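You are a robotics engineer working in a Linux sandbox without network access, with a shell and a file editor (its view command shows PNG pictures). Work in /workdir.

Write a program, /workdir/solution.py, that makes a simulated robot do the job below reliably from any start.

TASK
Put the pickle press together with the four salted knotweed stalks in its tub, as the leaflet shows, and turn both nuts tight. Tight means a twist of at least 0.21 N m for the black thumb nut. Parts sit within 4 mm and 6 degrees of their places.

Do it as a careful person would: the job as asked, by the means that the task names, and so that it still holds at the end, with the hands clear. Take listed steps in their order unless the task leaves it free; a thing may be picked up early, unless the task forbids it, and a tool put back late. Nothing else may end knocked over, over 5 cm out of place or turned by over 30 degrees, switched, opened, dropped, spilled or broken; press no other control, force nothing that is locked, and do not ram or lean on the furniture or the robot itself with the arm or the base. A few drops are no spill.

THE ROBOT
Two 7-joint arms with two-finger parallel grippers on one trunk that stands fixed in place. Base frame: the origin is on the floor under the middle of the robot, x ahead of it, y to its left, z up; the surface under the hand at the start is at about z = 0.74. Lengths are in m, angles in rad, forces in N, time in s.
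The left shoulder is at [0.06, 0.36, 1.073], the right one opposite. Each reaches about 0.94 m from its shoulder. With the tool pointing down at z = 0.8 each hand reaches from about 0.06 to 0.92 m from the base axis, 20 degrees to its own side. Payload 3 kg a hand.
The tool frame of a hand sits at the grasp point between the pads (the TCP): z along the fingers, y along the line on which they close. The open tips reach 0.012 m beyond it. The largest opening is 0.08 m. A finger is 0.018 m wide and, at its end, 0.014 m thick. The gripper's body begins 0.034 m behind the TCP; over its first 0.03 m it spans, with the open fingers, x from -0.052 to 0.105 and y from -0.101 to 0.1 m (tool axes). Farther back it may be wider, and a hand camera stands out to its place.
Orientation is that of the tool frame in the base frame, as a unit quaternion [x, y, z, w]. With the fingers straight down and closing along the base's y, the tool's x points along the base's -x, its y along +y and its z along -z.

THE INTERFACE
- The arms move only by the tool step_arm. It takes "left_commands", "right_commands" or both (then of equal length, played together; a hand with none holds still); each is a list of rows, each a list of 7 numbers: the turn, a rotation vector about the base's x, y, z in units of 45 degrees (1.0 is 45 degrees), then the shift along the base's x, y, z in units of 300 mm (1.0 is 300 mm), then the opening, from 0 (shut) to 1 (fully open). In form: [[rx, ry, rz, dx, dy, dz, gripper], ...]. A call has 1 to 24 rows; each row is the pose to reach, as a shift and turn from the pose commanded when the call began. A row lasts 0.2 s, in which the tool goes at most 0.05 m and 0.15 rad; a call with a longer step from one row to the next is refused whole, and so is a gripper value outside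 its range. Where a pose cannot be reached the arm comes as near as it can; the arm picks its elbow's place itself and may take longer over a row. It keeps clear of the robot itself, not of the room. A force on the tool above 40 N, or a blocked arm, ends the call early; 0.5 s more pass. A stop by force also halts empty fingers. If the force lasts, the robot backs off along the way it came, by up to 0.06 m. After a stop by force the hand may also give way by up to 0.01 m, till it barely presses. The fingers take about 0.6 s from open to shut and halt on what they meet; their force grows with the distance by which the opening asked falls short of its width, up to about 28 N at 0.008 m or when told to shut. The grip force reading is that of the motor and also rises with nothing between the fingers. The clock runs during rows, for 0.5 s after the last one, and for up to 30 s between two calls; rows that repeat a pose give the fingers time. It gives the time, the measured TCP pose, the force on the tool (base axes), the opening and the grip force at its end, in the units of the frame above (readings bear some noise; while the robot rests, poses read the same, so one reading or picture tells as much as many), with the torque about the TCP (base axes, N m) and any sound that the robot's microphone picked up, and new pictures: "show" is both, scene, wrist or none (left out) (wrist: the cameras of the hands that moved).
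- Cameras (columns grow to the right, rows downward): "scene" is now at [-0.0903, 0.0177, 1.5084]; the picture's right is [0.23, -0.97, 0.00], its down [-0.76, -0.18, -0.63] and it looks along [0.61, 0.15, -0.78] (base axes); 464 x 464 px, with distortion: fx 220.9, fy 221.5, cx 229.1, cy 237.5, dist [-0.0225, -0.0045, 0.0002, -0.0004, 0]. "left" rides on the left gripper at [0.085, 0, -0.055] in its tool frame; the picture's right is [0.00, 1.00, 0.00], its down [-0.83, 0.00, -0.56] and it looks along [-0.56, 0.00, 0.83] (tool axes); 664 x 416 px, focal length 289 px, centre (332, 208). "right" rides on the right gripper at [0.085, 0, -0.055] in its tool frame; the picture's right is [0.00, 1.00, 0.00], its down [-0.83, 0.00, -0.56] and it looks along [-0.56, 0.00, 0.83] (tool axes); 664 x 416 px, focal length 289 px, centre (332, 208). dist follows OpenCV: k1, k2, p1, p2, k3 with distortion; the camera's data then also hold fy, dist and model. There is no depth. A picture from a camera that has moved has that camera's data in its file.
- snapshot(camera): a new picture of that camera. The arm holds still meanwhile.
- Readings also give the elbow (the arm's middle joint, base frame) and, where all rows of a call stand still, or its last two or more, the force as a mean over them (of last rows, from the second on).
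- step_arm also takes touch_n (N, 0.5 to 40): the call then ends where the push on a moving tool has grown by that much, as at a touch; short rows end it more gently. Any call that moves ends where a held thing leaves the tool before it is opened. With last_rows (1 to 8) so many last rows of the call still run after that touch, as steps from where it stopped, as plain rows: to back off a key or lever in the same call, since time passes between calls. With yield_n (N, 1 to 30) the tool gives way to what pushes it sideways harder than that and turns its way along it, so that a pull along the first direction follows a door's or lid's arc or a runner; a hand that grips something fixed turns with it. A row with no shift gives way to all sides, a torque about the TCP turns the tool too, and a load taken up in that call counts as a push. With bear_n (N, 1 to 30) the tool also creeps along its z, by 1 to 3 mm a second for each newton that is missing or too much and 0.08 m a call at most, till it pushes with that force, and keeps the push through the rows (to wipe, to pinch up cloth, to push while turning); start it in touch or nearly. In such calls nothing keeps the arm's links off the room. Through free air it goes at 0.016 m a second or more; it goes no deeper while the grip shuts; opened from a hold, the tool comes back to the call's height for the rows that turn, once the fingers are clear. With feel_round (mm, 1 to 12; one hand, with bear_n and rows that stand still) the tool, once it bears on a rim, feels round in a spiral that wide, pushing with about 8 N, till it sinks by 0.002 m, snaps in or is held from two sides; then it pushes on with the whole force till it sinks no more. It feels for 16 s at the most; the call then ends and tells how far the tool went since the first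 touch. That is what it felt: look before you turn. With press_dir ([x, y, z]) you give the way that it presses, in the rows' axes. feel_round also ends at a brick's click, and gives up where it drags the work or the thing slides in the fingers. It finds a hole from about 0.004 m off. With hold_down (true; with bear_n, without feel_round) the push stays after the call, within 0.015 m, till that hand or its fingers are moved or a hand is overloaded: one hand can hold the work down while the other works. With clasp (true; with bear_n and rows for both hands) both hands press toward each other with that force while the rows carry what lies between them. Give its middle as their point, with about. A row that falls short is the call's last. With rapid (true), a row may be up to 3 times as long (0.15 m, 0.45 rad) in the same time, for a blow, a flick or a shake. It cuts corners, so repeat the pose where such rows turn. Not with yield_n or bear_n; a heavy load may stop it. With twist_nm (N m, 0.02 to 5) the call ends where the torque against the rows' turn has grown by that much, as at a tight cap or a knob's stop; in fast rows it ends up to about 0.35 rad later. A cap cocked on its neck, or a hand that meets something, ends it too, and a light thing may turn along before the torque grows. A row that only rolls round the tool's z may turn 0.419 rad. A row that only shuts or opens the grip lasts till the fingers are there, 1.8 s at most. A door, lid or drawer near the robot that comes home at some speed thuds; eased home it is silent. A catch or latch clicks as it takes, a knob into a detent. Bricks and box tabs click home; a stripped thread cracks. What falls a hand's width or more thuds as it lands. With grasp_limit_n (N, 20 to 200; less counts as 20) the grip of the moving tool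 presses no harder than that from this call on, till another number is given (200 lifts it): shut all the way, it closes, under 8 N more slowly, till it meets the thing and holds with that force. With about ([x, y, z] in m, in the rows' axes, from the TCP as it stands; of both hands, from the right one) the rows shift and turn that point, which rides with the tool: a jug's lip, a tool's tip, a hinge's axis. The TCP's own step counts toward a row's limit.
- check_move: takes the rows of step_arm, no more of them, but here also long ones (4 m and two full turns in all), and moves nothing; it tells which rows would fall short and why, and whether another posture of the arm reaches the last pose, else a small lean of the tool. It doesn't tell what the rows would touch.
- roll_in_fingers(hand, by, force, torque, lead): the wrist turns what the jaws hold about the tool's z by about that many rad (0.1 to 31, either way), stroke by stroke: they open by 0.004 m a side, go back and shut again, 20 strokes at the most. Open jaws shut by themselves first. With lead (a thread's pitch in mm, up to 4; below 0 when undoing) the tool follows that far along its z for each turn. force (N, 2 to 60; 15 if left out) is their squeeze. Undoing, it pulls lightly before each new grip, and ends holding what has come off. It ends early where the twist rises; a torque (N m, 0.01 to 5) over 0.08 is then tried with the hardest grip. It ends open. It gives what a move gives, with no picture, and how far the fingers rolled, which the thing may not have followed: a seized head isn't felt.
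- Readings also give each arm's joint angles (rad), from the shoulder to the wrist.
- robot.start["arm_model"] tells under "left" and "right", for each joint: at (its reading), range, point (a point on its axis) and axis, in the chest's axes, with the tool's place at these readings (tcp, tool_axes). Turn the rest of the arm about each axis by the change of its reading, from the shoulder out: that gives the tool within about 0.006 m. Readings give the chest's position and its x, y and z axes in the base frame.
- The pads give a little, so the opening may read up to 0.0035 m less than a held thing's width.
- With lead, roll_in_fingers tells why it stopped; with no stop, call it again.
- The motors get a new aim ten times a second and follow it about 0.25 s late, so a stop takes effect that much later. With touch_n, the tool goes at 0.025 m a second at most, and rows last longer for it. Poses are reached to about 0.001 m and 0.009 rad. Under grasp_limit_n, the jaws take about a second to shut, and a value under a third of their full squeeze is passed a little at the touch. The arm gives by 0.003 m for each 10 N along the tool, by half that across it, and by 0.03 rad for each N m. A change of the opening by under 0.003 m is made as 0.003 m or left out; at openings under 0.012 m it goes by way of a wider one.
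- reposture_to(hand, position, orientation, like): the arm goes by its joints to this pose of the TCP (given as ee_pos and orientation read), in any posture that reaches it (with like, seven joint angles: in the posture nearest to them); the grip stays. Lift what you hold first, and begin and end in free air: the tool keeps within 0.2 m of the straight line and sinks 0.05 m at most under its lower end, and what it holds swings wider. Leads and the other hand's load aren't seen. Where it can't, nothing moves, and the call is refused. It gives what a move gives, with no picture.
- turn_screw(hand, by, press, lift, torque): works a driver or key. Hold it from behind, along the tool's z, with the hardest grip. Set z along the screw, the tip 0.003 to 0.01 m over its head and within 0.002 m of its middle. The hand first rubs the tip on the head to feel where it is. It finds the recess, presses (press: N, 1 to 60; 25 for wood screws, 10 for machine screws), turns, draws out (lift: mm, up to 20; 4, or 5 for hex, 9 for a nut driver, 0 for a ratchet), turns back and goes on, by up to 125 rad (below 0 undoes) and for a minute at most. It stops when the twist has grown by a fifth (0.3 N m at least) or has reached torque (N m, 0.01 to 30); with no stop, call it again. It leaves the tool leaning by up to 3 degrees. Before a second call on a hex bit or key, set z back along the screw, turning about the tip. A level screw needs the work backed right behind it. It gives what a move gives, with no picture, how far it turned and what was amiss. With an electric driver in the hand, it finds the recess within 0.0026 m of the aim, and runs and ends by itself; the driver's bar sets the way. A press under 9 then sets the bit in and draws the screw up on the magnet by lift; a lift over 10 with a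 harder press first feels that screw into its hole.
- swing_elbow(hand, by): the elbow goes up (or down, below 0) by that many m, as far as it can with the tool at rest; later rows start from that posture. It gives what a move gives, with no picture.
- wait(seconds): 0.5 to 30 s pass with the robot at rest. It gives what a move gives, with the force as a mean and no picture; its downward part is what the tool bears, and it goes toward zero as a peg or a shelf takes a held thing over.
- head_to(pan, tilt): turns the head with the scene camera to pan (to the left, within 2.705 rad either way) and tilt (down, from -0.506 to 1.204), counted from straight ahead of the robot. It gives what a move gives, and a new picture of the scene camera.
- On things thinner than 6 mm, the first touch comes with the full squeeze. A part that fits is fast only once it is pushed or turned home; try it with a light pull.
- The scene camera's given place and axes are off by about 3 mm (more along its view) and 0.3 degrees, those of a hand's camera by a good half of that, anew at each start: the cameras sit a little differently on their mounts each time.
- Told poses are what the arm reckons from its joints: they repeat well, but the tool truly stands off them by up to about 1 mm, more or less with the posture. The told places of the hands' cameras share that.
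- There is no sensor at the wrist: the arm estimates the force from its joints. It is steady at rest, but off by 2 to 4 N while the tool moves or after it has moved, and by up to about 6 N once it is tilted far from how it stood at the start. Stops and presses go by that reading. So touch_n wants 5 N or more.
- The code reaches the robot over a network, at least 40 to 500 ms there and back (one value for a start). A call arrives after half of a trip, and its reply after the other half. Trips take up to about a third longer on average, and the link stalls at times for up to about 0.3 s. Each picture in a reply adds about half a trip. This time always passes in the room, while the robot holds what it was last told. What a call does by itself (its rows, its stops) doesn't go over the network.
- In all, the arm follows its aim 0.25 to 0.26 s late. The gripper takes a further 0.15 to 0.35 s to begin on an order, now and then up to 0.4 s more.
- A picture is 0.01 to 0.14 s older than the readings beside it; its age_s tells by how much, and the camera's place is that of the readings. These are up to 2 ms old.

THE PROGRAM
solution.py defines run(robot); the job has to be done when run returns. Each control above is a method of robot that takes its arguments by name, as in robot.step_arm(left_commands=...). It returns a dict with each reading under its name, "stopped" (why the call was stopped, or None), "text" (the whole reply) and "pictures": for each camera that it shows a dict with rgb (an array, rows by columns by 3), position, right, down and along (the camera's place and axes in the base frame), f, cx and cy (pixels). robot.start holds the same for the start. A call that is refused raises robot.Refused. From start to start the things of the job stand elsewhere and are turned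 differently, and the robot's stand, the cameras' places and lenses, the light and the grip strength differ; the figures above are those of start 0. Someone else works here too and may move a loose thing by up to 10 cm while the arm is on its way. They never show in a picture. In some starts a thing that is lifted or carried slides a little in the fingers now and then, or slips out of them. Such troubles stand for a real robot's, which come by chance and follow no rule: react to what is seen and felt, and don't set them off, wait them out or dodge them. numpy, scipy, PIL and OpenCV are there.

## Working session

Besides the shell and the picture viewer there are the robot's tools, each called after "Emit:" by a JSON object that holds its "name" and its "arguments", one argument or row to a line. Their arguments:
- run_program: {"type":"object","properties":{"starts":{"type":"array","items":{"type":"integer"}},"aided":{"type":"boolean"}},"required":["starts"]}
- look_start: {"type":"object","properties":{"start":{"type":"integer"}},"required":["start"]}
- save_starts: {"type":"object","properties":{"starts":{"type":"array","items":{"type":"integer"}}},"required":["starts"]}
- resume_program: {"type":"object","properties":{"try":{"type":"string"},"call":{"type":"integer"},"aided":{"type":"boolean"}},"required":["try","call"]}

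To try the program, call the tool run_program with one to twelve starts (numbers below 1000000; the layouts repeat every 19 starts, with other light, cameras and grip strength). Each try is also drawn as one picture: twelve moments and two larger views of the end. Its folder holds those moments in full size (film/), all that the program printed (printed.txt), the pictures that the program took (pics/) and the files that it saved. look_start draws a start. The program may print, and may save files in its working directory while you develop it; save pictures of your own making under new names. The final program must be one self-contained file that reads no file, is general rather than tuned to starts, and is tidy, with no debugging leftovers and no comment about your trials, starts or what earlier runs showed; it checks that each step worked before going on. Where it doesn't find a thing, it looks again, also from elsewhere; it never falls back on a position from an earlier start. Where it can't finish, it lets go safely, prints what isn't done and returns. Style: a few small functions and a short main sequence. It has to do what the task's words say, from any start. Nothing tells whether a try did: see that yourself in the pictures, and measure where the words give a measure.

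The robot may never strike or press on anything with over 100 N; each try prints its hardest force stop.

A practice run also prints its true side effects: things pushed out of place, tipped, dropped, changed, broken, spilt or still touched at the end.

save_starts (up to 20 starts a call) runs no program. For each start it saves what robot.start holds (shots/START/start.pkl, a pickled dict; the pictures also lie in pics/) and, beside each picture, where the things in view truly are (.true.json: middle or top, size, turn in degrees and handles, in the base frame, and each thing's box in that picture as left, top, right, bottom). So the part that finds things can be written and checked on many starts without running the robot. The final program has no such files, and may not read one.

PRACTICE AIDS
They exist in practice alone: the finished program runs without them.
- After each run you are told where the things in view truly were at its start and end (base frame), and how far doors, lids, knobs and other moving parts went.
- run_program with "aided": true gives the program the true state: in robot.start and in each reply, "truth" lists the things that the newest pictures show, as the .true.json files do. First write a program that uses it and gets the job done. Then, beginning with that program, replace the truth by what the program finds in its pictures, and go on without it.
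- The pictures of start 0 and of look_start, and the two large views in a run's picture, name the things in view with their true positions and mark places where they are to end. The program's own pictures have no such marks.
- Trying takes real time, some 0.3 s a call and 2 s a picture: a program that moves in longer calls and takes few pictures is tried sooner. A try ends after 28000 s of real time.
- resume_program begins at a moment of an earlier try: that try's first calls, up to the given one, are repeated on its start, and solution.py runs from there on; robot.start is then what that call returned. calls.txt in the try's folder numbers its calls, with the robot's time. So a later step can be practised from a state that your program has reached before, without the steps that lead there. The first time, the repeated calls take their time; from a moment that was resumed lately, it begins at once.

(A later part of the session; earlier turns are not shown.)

```bash
cd /workdir && cat src/c_vision.py
```

```text
# ---------------------------------------------------------------- seeing

MOUNT = shift(0.085, 0, -0.055) @ turn(-np.arctan2(85, 125) * Y) @ turn(90 * DEG * Z)
CELL = 3 * MM


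@dataclass(eq=False)
class Thing:
    model: Model
    pose: np.ndarray
    spread: np.ndarray = None          # covariance of its shift and turn, in the base's axes
    match: float = 0.0                 # the share of its edges that the pictures showed

    @property
    def solids(self):
        return self.model.solids.at(self.pose)


def spread_of(shifts, turns, axes=np.eye(4), lever=(0, 0, 0)):
    """A covariance from deviations in mm and degrees along a pose's axes, for a point on a lever."""
    deviations = np.r_[np.ones(3) * shifts * MM, np.ones(3) * turns * DEG]
    rotate = np.kron(np.eye(2), axes[:3, :3])
    rotate[:3, 3:] = np.cross(axes[:3, :3].T, lever).T
    return rotate @ np.diag(deviations ** 2) @ rotate.T


def sample(image, pixels):
    flat = pixels.reshape(-1, pixels.shape[-2], 2).astype(np.float32)
    out = cv2.remap(image, flat, None, cv2.INTER_LINEAR, borderMode=cv2.BORDER_REPLICATE)
    return out.reshape(pixels.shape[:-1] + image.shape[2:])


def balanced(rgb):
    """Redness, yellowness and lightness, measured from the prevailing grey of the table."""
    log = np.log(cv2.GaussianBlur(rgb, (0, 0), 1.0) + 4)
    colour = log @ np.array([[1, 0, 1 / 3], [-1.55, 1, 1 / 3], [0.55, -1, 1 / 3]], np.float32)
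    some = colour[::4, ::4].reshape(-1, 3)
    grey = np.array([0, 0.03, np.percentile(some[:, 2], 65)])
    for width in (0.12, 0.08, 0.06, 0.05, 0.05):
        weight = np.exp(-0.5 * (((some - grey) / (0.6 * width, width, 0.4)) ** 2).sum(1))
        grey = weight @ some / weight.sum()
    return np.moveaxis(colour - grey.astype(np.float32), -1, 0)


class View:
    """A picture of a hand camera that truly sits at `mount` on its tool."""

    def __init__(self, picture, opening, mount):
        told = shift(*picture["position"])
        told[:3, :3] = Rotation.from_matrix(np.array([picture[k] for k in ("right", "down", "along")]).T).as_matrix()
        self.tool = told @ inv(MOUNT)
        self.pose = self.tool @ mount
        self.eye = self.pose[:3, 3]
        self.focus, self.centre = picture["f"], np.array([picture["cx"], picture["cy"]]) - 0.5
        self.fingers = fingers(opening).at(self.tool)
        rgb = np.asarray(picture["rgb"], np.float32)
        self.shape = np.array(rgb.shape[1::-1])
        self.colour = balanced(rgb)
        self.image = cv2.GaussianBlur(rgb, (0, 0), 0.7)

    def project(self, points):
        local = (points - self.eye) @ self.pose[:3, :3]
        return self.centre + self.focus * local[..., :2] / np.maximum(local[..., 2:], 1e-3)

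    def holds(self, pixels, margin=4):
        return ((pixels > margin) & (pixels < self.shape - margin)).all(-1)

    def free(self, solids):
        """A mask of the pixels that neither the fingers nor these boxes cover."""
        mask = np.ones(self.shape[::-1], np.float32)
        corners = np.array(list(itertools.product((-1, 1), repeat=3)))
        covers = union(self.fingers, *solids)
        for pose, half in zip(covers.pose, covers.half):
            pixels = self.project(apply(pose, corners * (half + 1.5 * MM)))
            cv2.fillConvexPoly(mask, cv2.convexHull(np.clip(pixels, -2e4, 2e4).astype(np.int32)), 0)
        return mask

    def contrast(self, edges, reach):
        """How sharply the colour changes across each edge sample, at half pixels to either side."""
        pixels = self.project(edges[:, :3])
        along = unit(self.project(edges[:, :3] + 0.1 * MM * edges[:, 3:6]) - pixels)
        across = along[:, ::-1] * (1, -1)
        steps = np.arange(-reach - 1, reach + 1.1, 0.5)
        spots = pixels[:, None] + steps[:, None] * across[:, None] + np.arange(-2, 3)[:, None, None, None] * along[:, None]
        profile = sample(self.image, spots).mean(0)
        change = (profile[:, 2:] - profile[:, :-2]) / (profile.mean((1, 2), keepdims=True) + 20)
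        light = change.mean(2)
        return across, steps[1:-1], np.sqrt(light ** 2 + 4 * ((change - light[..., None]) ** 2).sum(2))


def outlines(edges, eye):
    """The edge samples as seen from this eye, and which of them show: a rounded edge only as an outline."""
    sight = unit(edges[:, :3] - eye)
    across = np.cross(edges[:, 3:6], sight)
    radius, crest = np.linalg.norm(edges[:, 6:], axis=1), (unit(across) * edges[:, 6:]).sum(1)
    shows = (np.abs(crest) >= np.sqrt(0.5) * radius) & (np.linalg.norm(across, axis=1) > 0.3)
    return np.hstack([edges[:, :3] + unit(across) * (radius * np.sign(crest))[:, None], edges[:, 3:]]), shows


def visible_edges(model, pose, view, others):
    """The model's edge samples, in its own frame, that this view should show."""
    edges, keep = outlines(model.edges, apply(inv(pose), view.eye))
    points = apply(pose, edges[:, :3])
    keep &= view.holds(view.project(points))
    if keep.any():
        covers = union(view.fingers, *others, *([] if model.clear else [model.solids.at(pose)]))
        keep[keep] = covers.entry(view.eye, points[keep]) >= 1
    return edges[keep]


def strongest(view, edges, reach):
    """For each edge sample: the way across it, and the offset and strength of the likeliest edge there."""
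    across, steps, change = view.contrast(edges, reach)
    peak = (change[:, 1:-1] >= change[:, :-2]) & (change[:, 1:-1] > change[:, 2:])
    merit = peak * np.sqrt(change[:, 1:-1]) * np.exp(-(steps[1:-1] / reach) ** 2)
    best = merit.argmax(1) + 1
    a, b, c = (change[np.arange(len(best)), best + k] for k in (-1, 0, 1))
    offset = steps[best] + 0.25 * np.clip((a - c) / np.minimum(a - 2 * b + c, -1e-9), -1, 1)
    return across, offset, peak.any(1) * ramp(b, 0.01, 0.04)


def pull(thing, pose, view, edges, reach):
    """What one view tells of the pose: normal equations, eased for the view's own errors."""
    world = carried(pose, edges)
    points = world[:, :3]
    across, offset, strength = strongest(view, world, reach)
    nudged = view.project(points + 1e-5 * np.eye(3)[:, None]) - view.project(points)
    slope = (nudged * across).sum(2).T / 1e-5
    slope = np.hstack([slope, np.cross(points - pose[:3, 3], slope)])
    weighted = slope.T * strength / (1 + (offset / (0.3 * reach)) ** 2) ** 2
    sight = pose[:3, 3] - view.eye
    blur = 0.25 * MM / thing.model.size
    error = spread_of(0.15 + 2 * np.linalg.norm(sight), blur / DEG)
    error[:3, :3] += blur ** 2 * np.outer(sight, sight)
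    ease = np.linalg.inv(np.eye(6) + weighted @ slope @ error)
    return ease @ weighted @ slope, ease @ weighted @ offset


def coarse(thing, seen):
    """The pose within the thing's spread whose edges lie best on those of the views."""
    tables = []
    for view, edges in seen:
        world = carried(thing.pose, edges)
        across, steps, change = view.contrast(world, 30)
        merit = cv2.GaussianBlur(np.sqrt(np.minimum(change, 0.2)), (13, 1), 2.0)
        tables.append((view, world[:, :3], across, merit))
    random = np.random.default_rng(0)
    root = np.linalg.cholesky(thing.spread + 1e-12 * np.eye(6))
    kept = np.zeros((1, 6))
    for width, keep in ((1.2, 12), (0.5, 8), (0.25, 4), (0.12, 1)):
        tried = np.vstack([kept, kept[random.integers(len(kept), size=300)] + width * random.normal(size=(300, 6))])
        change = tried @ root.T
        turns = Rotation.from_rotvec(change[:, 3:]).as_matrix().transpose(0, 2, 1)
        merits = []
        for view, points, across, merit in tables:
            shifted = (points - thing.pose[:3, 3]) @ turns + thing.pose[:3, 3] + change[:, None, :3]
            offset = ((view.project(shifted) - view.project(points)) * across).sum(2)
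            merits.append(merit[np.arange(len(points)), np.clip(np.rint(2 * offset) + 61, 0, 122).astype(int)])
        kept = tried[np.argsort(0.002 * (tried ** 2).sum(1) - np.hstack(merits).mean(1))[:keep]]
    change = root @ kept[0]
    return moved(thing.pose, change[:3], change[3:])


def fit(thing, views, others):
    """The thing with its pose drawn onto the edges in the views, as far as its spread allows."""
    def seen_from(pose):
        pairs = [(view, visible_edges(thing.model, pose, view, others)) for view in views]
        return [(view, edges) for view, edges in pairs if len(edges) >= 12]

    seen = seen_from(thing.pose)
    pose = coarse(thing, seen) if seen else thing.pose
    seen = seen_from(pose)
    if not seen:
        return replace(thing, match=0.0)
    trust = np.linalg.inv(thing.spread)
    for reach in (5, 4, 3, 3, 2.5, 2.5):
        pulls = [pull(thing, pose, view, edges, reach) for view, edges in seen]
        strayed = np.r_[pose[:3, 3] - thing.pose[:3, 3], rotvec(thing.pose, pose)]
        spread = np.linalg.inv(trust + sum(p[0] for p in pulls))
        change = spread @ (sum(p[1] for p in pulls) - trust @ strayed)
        pose = moved(pose, change[:3], change[3:])
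    found = [strongest(view, carried(pose, edges), 3) for view, edges in seen]
    match = np.concatenate([strength / (1 + (offset / 1.2) ** 2) for _, offset, strength in found]).mean()
    return Thing(thing.model, pose, (spread + spread.T) / 2, match)


def best_fit(thing, views, others):
    """Like fit, but it also tries the turns that a nut's lobes or the tub's sides are easily taken for."""
    spins, spread = (0,), thing.spread
    if thing.model is NUT:
        spins, spread = (0, -20, 20), spread + spread_of(0, (0, 0, 10), thing.pose)
    elif thing.model is TUB and spread[5, 5] > (4.5 * DEG) ** 2:
        spins = 0, 90
    tries = [Thing(thing.model, thing.pose @ turn(a * DEG * Z), spread) for a in spins]
    return max((fit(t, views, others) for t in tries), key=lambda t: t.match)


def refit(model, pose, spreads, view, others):
    """The fit near this pose; each wider spread must clearly better the narrower ones."""
    best = None
    for spread in spreads:
        if not best or best.match < 0.8:
            tried = best_fit(Thing(model, pose, spread), [view], others)
            best = tried if not best or tried.match > best.match + 0.1 else best
    return best


def spots(model, views, things, level, area):
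    """Where, and turned how, the model's colour patterns show in the views, as (score, pose)."""
    masked = [t.solids for t in things if t.model is LEAFLET]
    xs, ys = (np.arange(low - 0.2, high + 0.2, CELL) for low, high in area)
    cells = np.stack(np.meshgrid(xs, ys, [level], indexing="ij"), -1)[:, :, 0]
    cues = [(view, np.dstack([model.cue(*view.colour) * free, free]))
            for view in views for free in [np.pad(view.free(masked)[2:-2, 2:-2], 2)]]

    @lru_cache(None)
    def plan(z):
        total = sum(sample(cue, view.project(cells + z * Z)) for view, cue in cues)
        return np.dstack([total[..., 0] / np.maximum(total[..., 1], 0.5), np.minimum(total[..., 1], 1)])

    rim = int(0.2 / CELL)
    found = []
    for rank, (stance, marks, turns) in enumerate(model.stances):
        scores = []
        for yaw in turns:
            sums = np.zeros((2, len(xs) - 2 * rim, len(ys) - 2 * rim, 2), np.float32)
            for (x, y, z), weight in zip(apply(turn(yaw * Z), marks[:, :3]), marks[:, 3]):
                i, j = np.clip(np.rint(np.array([x, y]) / CELL).astype(int) + rim, 0, 2 * rim)
                sums[int(weight < 0)] += np.float32(abs(weight)) * plan(round(z, 3))[i:i + sums.shape[1], j:j + sums.shape[2]]
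            means = sums[..., 0] / np.maximum(sums[..., 1], 0.01)
            scores.append((means[0] - means[1]) * ramp(sums[..., 1].min(0), 0.3, 0.8))
        scores = np.array(scores)
        best = scores.max(0)
        for i, j in np.argwhere((best == cv2.dilate(best, np.ones((9, 9)))) & (best > 0.2)):
            where = shift(*cells[i + rim, j + rim]) @ turn(turns[scores[:, i, j].argmax()] * Z)
            found.append((np.tanh(1.5 * best[i, j]) * 0.92 ** rank, where @ stance))
    return sorted(found, key=lambda spot: -spot[0])


AREA = (0.2, 0.9), (-0.6, 0.6)
TABLETOP = box((0, 1500), both(1500), (-200, 0)).at(shift(z=TABLE))


def lowest_rest(points, middle, ground):
    """The rise and the two tilts that bring these points to rest on the ground with their middle lowest."""
    above = points * (1, 1, 0) + (TABLE + 0.03) * Z
    tops = TABLE + 0.03 - 0.1 * ground.entry(above, above - 0.1 * Z) + 0.25 * MM
    if np.ptp(tops) < MM:
        return tops.max() - points[:, 2].min(), 0, 0
    x, y, _ = (points - middle).T
    lifts = np.c_[np.ones(len(x)), y, -x]
    return linprog((1, 0, 0), -lifts, points[:, 2] - tops, bounds=[both(1), both(0.25), both(0.25)]).x


def resting(model, pose, things):
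    """The thing about at this spot, as it would rest on the table, the boards and the base."""
    points = apply(pose, model.solids.skin(0.3 * model.size))
    points = points[points[:, 2] < points[:, 2].min() + 12 * MM]
    slabs = [t.solids.first() for t in things if t.model in (BOARD, TRAY, BASE) and not model.large]
    rests = np.array([lowest_rest(points + slip, pose[:3, 3] + slip, union(TABLETOP, *slabs))
                      for slip in 4 * MM * np.array([X, Y, -X, -Y])])
    tilts = np.c_[rests[:, 1:], np.zeros(4)]
    changes = np.c_[np.outer(rests[:, 0], Z), tilts - np.outer(tilts @ pose[:3, 2], pose[:3, 2])]
    wide, tilt = 4 + 60 * model.size, 2 if tilts.any() else 0.5
    spread = spread_of((wide, wide, 0.4 + 0.4 * tilt), (tilt, tilt, 5)) + np.cov(changes.T)
    return Thing(model, moved(pose, *changes.mean(0).reshape(2, 3)), spread)


def on_table(model, views, things):
    """Guesses at things of this model that lie about, as (score, thing)."""
    return ((score, resting(model, pose, things)) for score, pose in spots(model, views, things, TABLE + 4 * MM, AREA))


def on_press(model, views, things):
    """Guesses at things of this model that have come down somewhere on the press, as (score, thing)."""
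    found = [spot for base in things if base.model is BASE for level in TABLE + np.arange(20, 110, 8) * MM
             for spot in spots(model, views, things, level, [(v - 0.11, v + 0.11) for v in base.pose[:2, 3]])]
    return ((score, Thing(model, pose, spread_of(6, (10, 10, 6)))) for score, pose in sorted(found, key=lambda s: -s[0]))


def overlap(a, b):
    """Whether two things would reach well into one another."""
    core = replace(a.solids, half=np.maximum(a.solids.half - 4 * MM, 1e-4))
    solids = b.solids.first() if b.model is BASE else b.solids
    return solids.distance(core.skin(0.3 * a.model.size)).min() < 0


def detect(model, views, things, count, where=on_table):
    """Up to so many further things of this model that the views show, the surest first."""
    others = [t.solids for t in things if not t.model.clear]
    alike = [t for t in things if t.model.cue is model.cue]
    guesses = ((score, guess) for score, guess in where(model, views, things) if not any(overlap(guess, t) for t in alike))
    fitted = []
    for score, guess in itertools.islice(guesses, count * len(model.stances) + 3):
        thing = best_fit(guess, views, others)
        fitted.append((thing.match * score, thing))
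    parts = [t for t in things if not t.model.large and not model.large]
    found = []
    for merit, thing in sorted(fitted, key=lambda pair: -pair[0]):
        if merit > 0.4 and not any(overlap(thing, other) for other in alike + parts + found):
            found.append(thing)
    return found[:count]


def calibrate(pictures):
    """Where a hand's camera truly sits, from how it sees the open fingers."""
    view = View({**pictures[0], "rgb": np.mean([p["rgb"] for p in pictures], 0)}, 1.0, MOUNT)
    pads = fit(Thing(PADS, view.tool, spread_of(2, 0.15)), [view], [])
    return inv(pads.pose) @ view.pose
```

```bash
cd /workdir && cat src/d_plan.py src/e_job.py
```

```text
# ---------------------------------------------------------------- parts and grips

DOWN = turn(180 * DEG * Y)
OPEN, PITCH = 80 * MM, 1.25 * MM
HAND = union(box(both(22), both(102), (-105, -34)), cylinder(33, (-105, -60)),
             box((-52, 0), both(17), (-81, -46)), box((0, 107), both(23), (-85, -50)))
WRIST = union(cylinder(50, (-290, -105)), box(both(45), both(90), (-160, -125)))


@dataclass(eq=False)
class Grip:
    pose: np.ndarray                   # the tool's pose in the part's frame
    width: float                       # what the jaws read when they hold it
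    opening: float
    cost: float


def grips(width, opening, tips, headings, pitches=(0, -12, 12, -25, 25), cost=0.0, frame=np.eye(4)):
    """Grips from above with the fingertips down to these points (mm); the first of each are preferred."""
    out = []
    for (i, tip), (j, yaw), pitch in itertools.product(enumerate(tips), enumerate(headings), pitches):
        above = 12 * np.cos(pitch * DEG) + 9 * abs(np.sin(pitch * DEG))
        pose = shift(*(tip + above * Z) * MM) @ turn(yaw * DEG * Z) @ DOWN @ turn(pitch * DEG * Y)
        out.append(Grip(frame @ pose, width * MM, opening * MM, cost + 0.4 * (i > 0) + 0.4 * j + abs(pitch) / 40))
    return out


@dataclass(eq=False)
class Part:
    model: Model
    seats: list                        # its places, in the frame of the press's base
    alike: list                        # turns that leave it as it is
    grips: list
    depth: float                       # how far above its seat it begins to engage
    play: float                        # how far off centre it still goes in
    fall: float = 0.0                  # how far above its seat it may be let go
    stances: int = 1                   # in how many of its model's stances it may be put down


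def seats(z, xs=(0,), lying=np.eye(4)):
    return [shift(x * MM, 0, z * MM) @ lying for x in xs]


def spins(step, ends=(np.eye(4),)):
    return [turn(a * Z) @ end for a in yaws(360, step) for end in ends]


EITHER_END = np.eye(4), DOWN
STEPS = (
    Part(TUB, seats(19.6), spins(180), grips(2.8, 28, [(x, 48.6, 25) for x in (0, -22, 22)], (0, 180)), 8 * MM, 1.1 * MM),
    Part(GRID, seats(23.4), spins(180), grips(6.4, 12, [(0, 30, 7)], (90, -90)), 42 * MM, 1.4 * MM),
    Part(STALK, seats(36, (39, 13, -13, -39), turn(90 * DEG * Z) @ LYING), spins(15, EITHER_END),
         grips(70, 80, [(0, 0, 0), (0, 0, 2.5)], (90,), (0,), frame=inv(LYING))
         + grips(15, 26, [(x, 0, -5) for x in (0, -27, 27)], (0,), (0, -12, 12, -25, 25, 42), 2, inv(LYING)),
         42 * MM, 1.0 * MM, 48 * MM),
    Part(PLATE, seats(45), spins(180), grips(23.6, 44, [(x, 0, 20) for x in (0, -16, 16)], (0,)), 20 * MM, 1.4 * MM),
    Part(SLEEVE, seats(50.3, both(ROD_X)), spins(30, EITHER_END),
         grips(19, 38, [(0, 0, 20.5)], (0,))
         + grips(19, 32, [(x, 0, -7) for x in (18, 6, -4, -18)], (0,), (42, 50, 0, -20, 20), frame=inv(LYING)),
         96 * MM, 0.5 * MM, 10 * MM, 2),
    Part(BAR, seats(81.1), spins(180), grips(31.6, 46, [(x, 0, 3.8) for x in (0, -25, 25)], (0,)), 35 * MM, 0.55 * MM),
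    Part(NUT, seats(104.8, both(ROD_X)), spins(60),
         grips(28.1, 46, [(0, 0, 6)], (90,)) + grips(32.2, 46, [(0, 0, 6)], (0,), (0, -25, 25, -38, 38), 1), 11 * MM, 0.55 * MM),
)
PARTS = {part.model: part for part in STEPS}


@lru_cache(None)
def hand_points(opening, fine):
    steps = (3, 6, 15) if fine else (20, 20, 25)
    return np.vstack([s.skin(step * MM) for s, step in zip((fingers(opening), HAND, WRIST), steps)])


def clearance(tools, opening, solids):
    """The least distance between the hand, in any of these poses, and the solids."""
    return min(solids.near(apply(tool, hand_points(opening, False)), 25 * MM)
               .distance(apply(tool, hand_points(opening, True))).min() for tool in tools)


def crowding(tool, opening, solids):
    """The cost of bringing the hand so near to things on its way to this pose and from it."""
    room = clearance([tool], opening, solids)
    if room > 0.8 * MM:
        way = [raised(tool, 12 * MM), raised(tool, 40 * MM), backed(tool, 25 * MM), backed(tool, 60 * MM)]
        room = min(room, clearance(way, opening, solids))
    return max(0.0, 3 * MM / room - 0.5) if room > 0.8 * MM else np.inf


def release(tool, opening, solids, fall):
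    """How far above this pose the hand has room to let go, and what that costs."""
    lifts = np.arange(0, fall + MM / 4, MM / 2)
    lift = lifts[bisect(lifts[:-1], False, key=lambda by: clearance([raised(tool, by)], opening, solids) > 2 * MM)]
    return lift, lift / 0.03 + crowding(raised(tool, lift), opening, solids)


def cheapest(ranked, extra):
    """Of these (cost, pose), in rising order, the one that is cheapest with its extra cost."""
    best = np.inf, None
    for cost, pose in ranked[:10]:
        if cost < best[0]:
            best = min(best, (cost + extra(pose), pose), key=lambda pair: pair[0])
    return best


# ---------------------------------------------------------------- arms

class Trouble(Exception):
    """Something did not go as it should."""


@dataclass(eq=False)
class Held:
    part: Part
    pose: np.ndarray                   # in the tool's frame
    width: float
    opening: float                     # how far the jaws open to let it go


class Arm:
    """One arm with its hand camera."""

    def __init__(self, robot, readings, side):
        self.robot, self.readings, self.side = robot, readings, side
        self.sign = 1 if side == "left" else -1
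        self.shoulder = np.array(readings["chest position"]) + (0.06, 0.36 * self.sign, 0)
        self.rest = shift(0.41, 0.09 + 0.51 * self.sign, 1.05) @ DOWN
        self.opening, self.mount, self.held = OPEN, None, None

    @property
    def pose(self):
        pose = shift(*self.readings[self.side + "_ee_pos"])
        pose[:3, :3] = Rotation.from_quat(self.readings[self.side + "_orientation"]).as_matrix()
        return pose

    @property
    def width(self):
        return self.readings[self.side + "_gripper_width"]

    @property
    def parked(self):
        return gap(self.pose, self.rest) < 0.03

    def stretch(self, tool):
        """From the shoulder to the wrist."""
        return tool[:3, 3] - 0.207 * tool[:3, 2] - self.shoulder

    def easy_yaw(self, tool):
        """The hand's yaw at this place with the last joint in the middle of its range."""
        x, y, _ = self.stretch(tool)
        return np.arctan2(y, x) - self.sign * 45 * DEG

    def yaw(self, tool):
        """The hand's yaw, counted the way round that the last joint can turn."""
        easy = self.easy_yaw(tool)
        return easy + wrap(np.arctan2(-tool[1, 0] - tool[0, 1], tool[1, 1] - tool[0, 0]) - easy)

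    def strain(self, tool, yaw_now):
        """The cost of a pose that leans, or that lies near the limits of the arm."""
        lean, stretch = angle(tool[:3, 2], -Z), self.stretch(tool)
        near, far = np.hypot(*stretch[:2]), np.linalg.norm(stretch)
        wound = abs(self.yaw(tool) - self.easy_yaw(tool))
        if near < 0.262 or far > 0.78 or wound > 150 * DEG:
            return np.inf
        return ((lean / 0.45) ** 2 + (max(0, 0.31 - near) / 0.03) ** 2 + (max(0, far - 0.62) / 0.1) ** 2
                + (wound / 3) ** 4 + 0.1 * abs(self.yaw(tool) - yaw_now))

    def ranked(self, poses, grip, steepest):
        """Those poses of a part in which this arm can hold it so, as (cost, pose) in rising order."""
        tools, yaw_now = np.reshape(poses, (-1, 4, 4)) @ grip.pose, self.yaw(self.pose)
        costs = [(self.strain(tool, yaw_now), pose) for tool, pose in zip(tools, poses) if -tool[2, 2] > np.cos(steepest)]
        return sorted((pair for pair in costs if pair[0] < np.inf), key=lambda pair: pair[0])

    def path(self, a, b):
        """Poses from a to b, a row apart, that keep off the shoulder and within the last joint's range."""
        ends = np.array([[*p[:3, 3], self.yaw(p), *rotvec(turn(self.yaw(p) * Z) @ DOWN, p)] for p in (a, b)])
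        swing = abs(ends[1, 3] - ends[0, 3]) + np.linalg.norm(ends[1, 4:] - ends[0, 4:])
        nearest = min(0.3, *(np.hypot(*self.stretch(p)[:2]) for p in (a, b)))
        poses = []
        for state in np.linspace(*ends, int(max(gap(a, b) / 0.042, swing / 0.14)) + 2)[1:]:
            pose = shift(*state[:3]) @ turn(state[4:]) @ turn(state[3] * Z) @ DOWN
            out = self.stretch(pose) * (1, 1, 0)
            poses.append(moved(pose, max(0, nearest - np.linalg.norm(out)) * unit(out)))
        return poses

    def rows(self, poses):
        start, turned, rows = self.pose, np.zeros(3), []
        for pose in poses:
            short = rotvec(start, pose)
            turned = min(short, short - 2 * np.pi * unit(short), key=lambda v: np.linalg.norm(v - turned))
            rows.append([*turned / (45 * DEG), *(pose[:3, 3] - start[:3, 3]) / 0.3, self.opening / OPEN])
        return {self.side + "_commands": np.array(rows).tolist()}

    def play(self, poses, **options):
        """One call of step_arm; tells why it was stopped, if it was."""
        self.readings.update(self.robot.step_arm(**self.rows(poses), **options))
        if self.held and self.width < 0.4 * self.held.width:
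            lost, self.held = self.held, None
            raise Trouble(f"the {lost.part.model.name} slipped out of the fingers")
        return self.readings["stopped"]

    def reaches(self, *stations):
        poses = []
        for a, b in itertools.pairwise([self.pose, *stations]):
            poses += self.path(a, b)[::-9][::-1]
        return "fall short" not in self.robot.check_move(**self.rows(poses[:24]))["text"]

    def go(self, target):
        """Move through free air."""
        for _ in range(4):
            poses = self.path(self.pose, target)
            if self.play(poses[:24]):
                raise Trouble(f"the {self.side} arm was stopped: {self.readings['stopped']}")
            if len(poses) <= 24:
                return

    def settle(self, target, within=0.6 * MM):
        """Move through free air, and correct what is then amiss."""
        for _ in range(2):
            if gap(self.pose, target) > within or np.linalg.norm(rotvec(self.pose, target)) > within / 0.07:
                self.go(target)

    def feel(self, target):
        """Move until something is touched; tells how much of the way is left."""
        for _ in range(3):
            before = self.pose
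            stopped = self.play(self.path(before, target)[:24], touch_n=8)
            if not stopped or gap(self.pose, target) < 3 * MM or gap(self.pose, before) < 1.5 * MM:
                break
        return gap(self.pose, target)

    def roll(self, by, step=23 * DEG, **options):
        """Turn about the vertical, rising or sinking as a nut on its rod; tells whether it was stopped."""
        count = int(np.ceil(abs(by) / step))
        for first in range(0, count, 24):
            angles = by / count * (1 + np.arange(min(24, count - first)))
            if self.play([moved(self.pose, PITCH * a / (2 * np.pi) * Z, a * Z) for a in angles], **options):
                return True
        return False

    def jaws(self, opening):
        self.opening = opening
        self.play([self.pose])

    def picture(self):
        return self.robot.snapshot(camera=self.side)["pictures"][self.side]

    def look(self):
        return View(self.picture(), self.width, self.mount)


# ---------------------------------------------------------------- the bench

COUNTS = {LEAFLET: 1, BOARD: 1, TRAY: 1, BASE: 1, PLATE: 1, BAR: 1, GRID: 1, TUB: 1, STALK: 4, NUT: 2, SLEEVE: 2}
OUTLOOKS = (                           # a camera's x, y to its own side, z, yaw and tilt
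    (0.52, 0.25, 1.11, 0, 15), (0.36, 0.25, 1.06, 0, 5), (0.40, 0.37, 1.06, -45, 22), (0.46, 0.14, 1.08, 0, 12))


class Bench:
    """What stands where, and the arms that work there."""

    def __init__(self, robot):
        readings = dict(robot.start)
        self.arms = [Arm(robot, readings, side) for side in ("left", "right")]
        self.base, self.loose, self.seated, self.tight = None, [], [], set()

    def things(self, but=None):
        return [t for t in [self.base, *self.loose, *self.seated] if t and t is not but]

    def lying(self, model):
        return [t for t in self.loose if t.model is model]

    def obstacles(self, arm, but=None):
        resting_hands = [union(HAND, WRIST).at(other.rest) for other in self.arms if other is not arm]
        return union(TABLETOP, *resting_hands, *(t.solids for t in self.things(but)))

    def covers(self, but=None):
        return [t.solids for t in self.things(but) if not t.model.clear]

    def free_seats(self, part):
        places = [self.base.pose @ seat for seat in part.seats]
        return [p for p in places if not any(t.model is part.model and gap(t.pose, p) < 0.01 for t in self.seated)]

    def press(self):
        """One model of the base and all that sits on it."""
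        load = [(t.model, inv(self.base.pose) @ t.pose) for t in self.seated]
        return replace(BASE, solids=union(BASE.solids, *(model.solids.at(pose) for model, pose in load)),
                       edges=np.vstack([BASE.edges, *(carried(pose, model.edges) for model, pose in load)]))

    def move_base(self, pose):
        if self.base and pose[:3, 0] @ self.base.pose[:3, 0] < 0:
            pose = pose @ turn(180 * DEG * Z)
        for thing in self.seated:
            thing.pose = pose @ inv(self.base.pose) @ thing.pose
        self.base = Thing(BASE, pose)

    def enter(self, thing):
        """Note a thing as seated if it lies in a place that is due, else as loose; tells which."""
        due = next((part for part in STEPS if self.free_seats(part)), None) if self.base else None
        skin = apply(thing.pose, thing.model.solids.skin(10 * MM))
        for seat in self.free_seats(due) if due and due.model is thing.model else ():
            if thing.model.solids.at(seat).distance(skin).max() < 4 * MM:
                self.seated.append(Thing(thing.model, seat @ turn((heading(inv(seat) @ thing.pose) * (thing.model is NUT)) * Z)))
                return True
        self.loose.append(thing)
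        return False

    def travel(self, arm, target):
        """Go up, across and down, no higher than it takes to pass over everything."""
        points = hand_points(arm.held.opening if arm.held else arm.opening, False)
        if arm.held:
            points = np.vstack([points, apply(arm.held.pose, arm.held.part.model.solids.skin(15 * MM))])
        solids = union(TABLETOP.at(shift(z=0.055)), *(t.solids for t in self.things()))
        start = arm.pose
        for level in max(start[2, 3], target[2, 3]) + np.arange(0, 0.2, 0.015):
            up, over = (raised(p, level - p[2, 3]) for p in (start, target))
            if all(solids.distance(apply(p, points)).min() > 22 * MM for p in [up, *arm.path(up, over)]):
                break
        if gap(start, up) > MM:
            arm.go(up)
        arm.go(over)
        if gap(over, target) > MM:
            arm.go(target)

    def withdraw(self, *arms, but=None):
        for arm in arms or self.arms:
            if arm is not but and not arm.parked:
                self.travel(arm, arm.rest)


def outlook(arm, x, y, z, yaw, tilt):
    """The tool's pose for a view over the table."""
    tool = turn(arm.sign * yaw * DEG * Z) @ turn((34.2 - tilt) * DEG * Y) @ DOWN
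    return moved(tool, (x, 0.03 + arm.sign * y, z) - (tool @ MOUNT)[:3, 3])


def survey(bench):
    """Find everything anew with the free hands' cameras; while something is missing, look from further places."""
    pictures = {}
    for arm in sorted(bench.arms, key=lambda arm: arm.parked):
        if arm.held:
            bench.withdraw(arm)
        else:
            pictures[arm], arm.opening = [], OPEN
    for count, place in enumerate(OUTLOOKS, 1):
        for arm in pictures:
            bench.travel(arm, outlook(arm, *place))
            pictures[arm].append(arm.picture())
        if count > 1 and identify(bench, pictures):
            return
    if not bench.base:
        raise Trouble("the base of the press is nowhere to be seen")


def identify(bench, pictures):
    """Enter what the pictures show (from one hand alone, just the base); tells whether nothing is missing."""
    for arm in pictures:
        if arm.mount is None:
            arm.mount = calibrate(pictures[arm])
    views = [View(picture, OPEN, arm.mount) for arm in pictures for picture in pictures[arm]]
    if len(pictures) < 2:
        return find_base(bench, views)
    bench.loose = [t for t in bench.loose if t.model.large]
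    return all([find_base(bench, views) if model is BASE else find(bench, views, model) for model in COUNTS])


def find_base(bench, views):
    found = detect(bench.press(), views, [t for t in bench.loose if t.model.large], 1)
    if found:
        bench.move_base(found[0].pose)
    return bool(found)


def find(bench, views, model):
    """Enter the things of this model that lie about or have fallen on the press; tells whether that is all."""
    if model.large:
        others = [t for t in bench.loose if t.model is not model]
        bench.loose = others + (detect(model, views, others, 1) or bench.lying(model))
        return bool(bench.lying(model))
    missing = COUNTS[model] - sum(t.model is model for t in bench.seated)
    for where in on_table, on_press:
        for thing in detect(model, views, bench.things(), missing, where) if missing else ():
            bench.enter(thing)
            missing -= 1
    return not missing


def check_base(bench, arm, view):
    """Refresh the base's pose from a close view; tells whether it still stands about where it did."""
    covers = [t.solids for t in bench.loose if not t.model.clear]
    if arm.held and not arm.held.part.model.clear:
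        covers.append(arm.held.part.model.solids.at(view.tool @ arm.held.pose))

    def level(pose):
        return shift(*pose[:2, 3], TABLE) @ turn(heading(pose) * Z)

    spreads = [spread_of((wide, wide, 0.6), (0.25, 0.25, turned)) for wide, turned in ((2, 1.5), (8, 4), (1, 0.7))]
    press = refit(bench.press(), level(bench.base.pose), spreads[:2], view, covers)
    if press.match > 0.45:
        bench.move_base(press.pose)
        covers += [t.solids for t in bench.seated]
        bench.move_base(refit(BASE, level(press.pose), spreads[2:], view, covers).pose)
    return press.match > 0.45
```

```bash
cd /workdir && cat src/f_job.py
```

```text
# ---------------------------------------------------------------- taking and placing

HOVER, STEEPEST = 65 * MM, 55 * DEG


@dataclass(eq=False)
class Plan:
    cost: float
    arm: Arm
    grip: Grip
    thing: Thing
    start: np.ndarray                  # the thing's pose, turned to suit the grip
    goal: np.ndarray


def plans(bench, part, things, spots=None):
    """Ways to take one of these things to a free seat, or else to one of the spots: the best first."""
    goals, steepest, fall = (bench.free_seats(part), 30 * DEG, part.fall) if spots is None else (spots, STEEPEST, 0)
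    options = []
    for arm, grip in itertools.product(bench.arms, part.grips):
        starts = {thing: arm.ranked([thing.pose @ t for t in part.alike], grip, STEEPEST) for thing in things}
        ends = any(starts.values()) and arm.ranked([goal @ t for goal in goals for t in part.alike], grip, steepest)
        cost = grip.cost + 0.5 * arm.parked
        options += [(cost + starts[t][0][0] + ends[0][0], cost, arm, grip, t, starts[t], ends)
                    for t in things if starts[t] and ends]

    def complete(_, cost, arm, grip, thing, starts, ends):
        around, others = bench.obstacles(arm), bench.obstacles(arm, thing)
        taking, start = cheapest(starts, lambda p: crowding(p @ grip.pose, grip.opening, around))
        if taking < np.inf:
            putting, goal = cheapest(ends, lambda p: release(p @ grip.pose, grip.opening, others, fall)[1])
            if putting < np.inf:
                return Plan(cost + taking + putting, arm, grip, thing, start, goal)

    completed = filter(None, itertools.starmap(complete, sorted(options, key=lambda option: option[0])))
    while batch := list(itertools.islice(completed, 6)):
        yield from sorted(batch, key=lambda plan: plan.cost)


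def choose(bench, part, things, spots=None):
    """The best plan that its arm can carry out, with the other arm out of the way."""
    for plan in plans(bench, part, things, spots):
        bench.withdraw(but=plan.arm)
        take, put = plan.start @ plan.grip.pose, plan.goal @ plan.grip.pose
        over = [raised(p, TABLE + 0.19 - p[2, 3]) for p in (take, put)]
        if plan.arm.reaches(over[0], backed(take, HOVER), take, *over, put):
            return plan
    return None


def clear_spots(bench, model, stance):
    """Poses in this stance for a part on the table or a board, well away from other things."""
    lying, _, turns = model.stances[stance]
    x, y, _ = bench.base.pose[:3, 3]
    places = np.array([(x + dx, y + dy, TABLE + 0.02) for dx in np.arange(-0.05, 0.12, 0.04) for dy in np.arange(-0.36, 0.37, 0.04)])
    rooms = union(*(t.solids for t in bench.things() if t.model not in (BOARD, TRAY))).distance(places)
    places = places[rooms >= min(0.8 * rooms.max(), 0.09)]
    spots = [resting(model, shift(*place) @ turn(yaw * Z) @ lying, bench.things())
             for place in places[::len(places) // 24 + 1] for yaw in yaws(180, 45)[:len(turns)]]
    solids, skin = union(*(t.solids for t in bench.things())), model.solids.skin(0.2 * model.size)
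    return [t.pose for t in spots if t.spread[2, 2] < MM ** 2 and solids.distance(apply(raised(t.pose, 5 * MM), skin)).min() > 4 * MM]


def pick(bench, plan):
    """Look at the part from close by, take it and lift it, unless the look shows no room for the fingers."""
    arm, grip, thing = plan.arm, plan.grip, plan.thing
    name = thing.model.name
    arm.opening = grip.opening
    bench.travel(arm, backed(plan.start @ grip.pose, HOVER))
    spreads = [thing.spread + spread_of((wide, wide, 0.5), (0.5, 0.5, turned)) for wide, turned in ((3, 3), (10, 10))]
    seen = refit(thing.model, plan.start, spreads, arm.look(), bench.covers(thing))
    if seen.match < 0.5:
        raise Trouble(f"the {name} is not where it was")
    thing.pose = seen.pose
    tool = thing.pose @ grip.pose
    if clearance([tool, backed(tool, 25 * MM)], grip.opening, bench.obstacles(arm)) < 0:
        return False
    arm.settle(backed(tool, 25 * MM))
    if arm.feel(tool) > 3.5 * MM:
        raise Trouble(f"the fingers met something on their way to the {name}")
    before = inv(arm.pose) @ thing.pose
    arm.jaws(0)
    if not 0.5 * grip.width < arm.width < grip.width + 5 * MM:
        arm.jaws(grip.opening)
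        raise Trouble(f"the fingers missed the {name}")
    pose = inv(grip.pose)
    pose[[0, 2], 3] = before[[0, 2], 3]
    arm.held = Held(PARTS[thing.model], pose, arm.width, grip.opening)
    bench.loose.remove(thing)
    arm.feel(raised(arm.pose, 20 * MM))
    return True


def check_hold(arm, view):
    """See how the part truly sits in the fingers: as it was taken, or slid."""
    pose = view.tool @ arm.held.pose
    spreads = [spread_of(shifts, turns, view.tool, pose[:3, 3] - view.tool[:3, 3])
               for shifts, turns in (((0.6, 0.3, 0.6), (0.6, 0.8, 0.6)), ((4, 0.5, 4), (1.5, 8, 2)))]
    arm.held.pose = inv(view.tool) @ refit(arm.held.part.model, pose, spreads, view, []).pose


def aim(bench, arm, seat):
    """The tool's pose for letting the held part go at this seat, and how far above the seat that is."""
    tool = bench.base.pose @ seat @ inv(arm.held.pose)
    lift, cost = release(tool, arm.held.opening, bench.obstacles(arm), arm.held.part.fall)
    if cost == np.inf:
        raise Trouble(f"the {arm.held.part.model.name} has slid too far in the fingers")
    return raised(tool, lift), lift


def line_up(bench, arm, seat):
    """Bring the held part over its seat, looking twice on the way down; tells whether the press was there."""
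    depth = arm.held.part.depth
    for move, height in ((bench.travel, max(depth, ROD_TOP * MM - seat[2, 3]) + 25 * MM), (Arm.go, depth + 10 * MM)):
        tool, lift = aim(bench, arm, seat)
        move(arm, raised(tool, max(height - lift, 10 * MM)))
        view = arm.look()
        check_hold(arm, view)
        if not check_base(bench, arm, view):
            return False
    return True


def find_way_in(arm, tool):
    """Try spots ever farther round the one where the held part has landed on a rim, till it sinks."""
    landed = moved(tool, arm.pose[:3, 3] - tool[:3, 3])
    for count in range(2, 17):
        spot = moved(landed, arm.held.part.play * np.sqrt(count) * turn(137.5 * DEG * count * Z)[:3, 0])
        arm.go(raised(spot, 2 * MM))
        arm.feel(raised(spot, -4 * MM))
        if arm.pose[2, 3] < landed[2, 3] - 2 * MM:
            return True
    return False


def insert(bench, arm, seat):
    """Lower the held part to its seat, or lift it out again; tells whether it got there."""
    tool, lift = aim(bench, arm, seat)
    outside = raised(tool, max(arm.held.part.depth - lift, 0) + 4 * MM)
    arm.settle(outside)
    for _ in range(5):
        arm.feel(tool if lift else raised(tool, -1.5 * MM))
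        if arm.pose[2, 3] - tool[2, 3] < 3 * MM:
            return True
        if not find_way_in(arm, tool):
            break
        tool = moved(tool, (arm.pose - tool)[:3, 3] * (1, 1, 0))
    arm.feel(raised(arm.pose, outside[2, 3] + 6 * MM - arm.pose[2, 3]))
    return False


def let_go(arm):
    opening, arm.held = arm.held.opening, None
    arm.jaws(opening)
    arm.feel(backed(arm.pose, 15 * MM))
    arm.go(backed(arm.pose, HOVER - 15 * MM))


def place(bench, arm, seat):
    """Put the held part in this place on the press, let go and see that it sits."""
    model = arm.held.part.model
    for _ in range(4):
        if not line_up(bench, arm, seat):
            survey(bench)
        elif insert(bench, arm, seat):
            break
    else:
        raise Trouble(f"the {model.name} does not go into its place")
    let_go(arm)
    view = arm.look()
    bench.seated.append(Thing(model, bench.base.pose @ seat))
    check_base(bench, arm, view)
    bench.seated.pop()
    seen = refit(model, bench.base.pose @ seat, [spread_of(1.5, 1.5), spread_of(4, 5)], view, bench.covers())
    if seen.match < 0.35 or not bench.enter(seen):
        raise Trouble(f"the {model.name} does not sit in its place")


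def set_down(bench, arm, goal):
    """Put the held part down on a clear spot."""
    bench.travel(arm, raised(goal @ inv(arm.held.pose), 20 * MM))
    check_hold(arm, arm.look())
    tool = goal @ inv(arm.held.pose)
    arm.go(raised(tool, 10 * MM))
    arm.feel(raised(tool, -2 * MM))
    bench.loose.append(Thing(arm.held.part.model, goal, spread_of((2, 2, 0.6), (0.5, 0.5, 3))))
    let_go(arm)


def unload(bench, arm):
    """Put down what this hand holds."""
    part, grip, solids = arm.held.part, Grip(inv(arm.held.pose), arm.held.width, arm.held.opening, 0), bench.obstacles(arm)
    for stance in range(len(part.model.stances)):
        goals = [spot @ t for spot in clear_spots(bench, part.model, stance) for t in part.alike]
        cost, goal = cheapest(arm.ranked(goals, grip, 60 * DEG), lambda p: crowding(raised(p, 3 * MM) @ grip.pose, grip.opening, solids))
        if cost < np.inf:
            return set_down(bench, arm, goal)
    raise Trouble(f"there is no room to put the {part.model.name} down")


def move_aside(bench, thing):
    """Take a part to a clear spot, upright if that can be done; tells whether there was a way."""
    part = PARTS[thing.model]
    for stance in range(part.stances):
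        if plan := choose(bench, part, [thing], clear_spots(bench, thing.model, stance)):
            if pick(bench, plan):
                set_down(bench, plan.arm, plan.goal)
            return True
    return False


def shut_in(bench):
    """The loose parts that could not be taken once the press has grown beside them."""
    later, found = copy(bench), []
    for part in STEPS:
        for thing in bench.lying(part.model):
            later.loose = [t for t in later.loose if t.model is not part.model] + [thing]
            takes = ((arm, grip, start) for grip in part.grips for arm in bench.arms
                     for _, start in arm.ranked([thing.pose @ t for t in part.alike], grip, 35 * DEG)[:10])
            if all(crowding(start @ grip.pose, grip.opening, later.obstacles(arm)) > 2 for arm, grip, start in takes):
                found.append(thing)
            later.loose.remove(thing)
        later.seated = later.seated + [Thing(part.model, seat) for seat in bench.free_seats(part)]
    return found


def fit_one(bench, part):
    """Put one more part of this kind in its place; first move it, or its neighbour, aside if need be."""
    for _ in range(5):
        wanted = bench.lying(part.model)
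        if plan := choose(bench, part, wanted):
            if pick(bench, plan):
                return place(bench, plan.arm, inv(bench.base.pose) @ plan.goal)
            continue
        near = [t for t in bench.loose if not t.model.large and any(0 < gap(t.pose, w.pose) < 0.12 for w in wanted)]
        if not any(move_aside(bench, thing) for thing in wanted + near):
            break
    raise Trouble(f"no {part.model.name} can be taken")


# ---------------------------------------------------------------- tightening

FLATS = PARTS[NUT].grips[0]
NUT_DOWN, STROKE = 97.25 * MM, 240 * DEG


def wind_up(arm, nut):
    """The tool's pose on the nut's flats from which a whole stroke can be turned."""
    tool = nut.pose @ FLATS.pose
    spin = arm.easy_yaw(tool) + STROKE / 2 - arm.yaw(tool)
    return moved(tool, turned=(spin - wrap(spin, 60 * DEG)) * Z)


def over_bar(bench, pose):
    return (inv(bench.base.pose) @ pose)[2, 3] - NUT_DOWN


def check_nut(bench, arm, nut):
    """See how the nut is turned on its rod; tells how high it is seen over the bar."""
    view = arm.look()
    if not check_base(bench, arm, view):
        raise Trouble("the press is not where it was")
    seen = refit(NUT, nut.pose, [spread_of((0.4, 0.4, 2), (0.5, 0.5, 5))], view, bench.covers(nut))
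    if seen.match < 0.4:
        raise Trouble("a nut is not to be seen on its rod")
    nut.pose = shift(*nut.pose[:3, 3]) @ turn(heading(seen.pose) * Z)
    return over_bar(bench, seen.pose)


def reach_nut(bench, nut):
    """Bring the open fingers of the nearer hand down round the nut; tells which arm that is."""
    arm = min(bench.arms, key=lambda arm: np.linalg.norm(arm.stretch(nut.pose @ FLATS.pose)) + 0.05 * arm.parked)
    bench.withdraw(but=arm)
    arm.opening = FLATS.opening
    bench.travel(arm, backed(wind_up(arm, nut), HOVER))
    check_nut(bench, arm, nut)
    arm.settle(backed(wind_up(arm, nut), 25 * MM))
    if arm.feel(wind_up(arm, nut)) > 3 * MM:
        raise Trouble("the fingers met something on their way to a nut")
    return arm


def stroke(bench, arm, nut, snug):
    """Turn the nut on by one stroke: briskly, slowly near the bar, or up to the full twist; tells whether it held."""
    arm.roll(arm.yaw(wind_up(arm, nut)) - arm.yaw(arm.pose))
    arm.settle(wind_up(arm, nut), 1.3 * MM)
    arm.jaws(0)
    if abs(arm.width - FLATS.width - 2 * MM) > 4 * MM:
        raise Trouble("the fingers missed a nut")
    start = arm.yaw(arm.pose)
    if snug:
        held = arm.roll(-30 * DEG, 1.5 * DEG, twist_nm=0.35)
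    else:
        brisk = np.clip(2 * np.pi * over_bar(bench, nut.pose) / PITCH - 90 * DEG, 0, STROKE)
        held = arm.roll(-brisk, twist_nm=0.3) or arm.roll(brisk - STROKE, 5 * DEG, twist_nm=0.2)
    spin = arm.yaw(arm.pose) - start
    nut.pose = moved(nut.pose, PITCH * spin / (2 * np.pi) * Z, spin * Z)
    arm.jaws(FLATS.opening)
    return held


def tighten(bench, nut):
    """Screw a nut down till it is snug, and with a fresh grip till it withstands the full twist."""
    arm = reach_nut(bench, nut)
    snug = nut in bench.tight
    for _ in range(20):
        held = stroke(bench, arm, nut, snug)
        if snug and held:
            break
        snug = held
    else:
        raise Trouble("a nut turns without getting tight")
    arm.go(backed(arm.pose, 45 * MM))
    if check_nut(bench, arm, nut) > 2.5 * MM:
        raise Trouble("a nut is stuck above the bar")
    bench.tight.add(nut)


# ---------------------------------------------------------------- the job

ATTEMPTS = 14


def stand_clear(bench):
    """Take the hands up out of the work, and put down what they hold."""
    for arm in bench.arms:
        if not arm.held and not arm.opening:
            arm.jaws(min(arm.width + 10 * MM, OPEN))
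        if arm.pose[2, 3] < TABLE + 0.17:
            arm.feel(raised(arm.pose, 30 * MM))
    for arm in bench.arms:
        if arm.held:
            unload(bench, arm)


def assemble(bench):
    """Take stock, and carry on with the leaflet's steps from wherever the work stands."""
    stand_clear(bench)
    survey(bench)
    for thing in shut_in(bench):
        move_aside(bench, thing)
    for part in STEPS:
        while bench.free_seats(part):
            fit_one(bench, part)
    nuts = [thing for thing in bench.seated if thing.model is NUT]
    for nut in nuts + nuts[:1]:
        tighten(bench, nut)


def undone(bench):
    missing = [part.model.name for part in STEPS if not bench.base or bench.free_seats(part)]
    return ", ".join([f"fitting the {name}" for name in missing] + ["tightening the nuts"])


def run(robot):
    bench = Bench(robot)
    for _ in range(ATTEMPTS):
        try:
            assemble(bench)
            print("The press is put together and both nuts are tight.")
            break
        except (Trouble, robot.Refused) as trouble:
            print(f"Taking stock again: {trouble}.")
    else:
        print(f"Not done: {undone(bench)}.")
        with suppress(Trouble, robot.Refused):
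            stand_clear(bench)
    with suppress(Trouble, robot.Refused):
        bench.withdraw()
```

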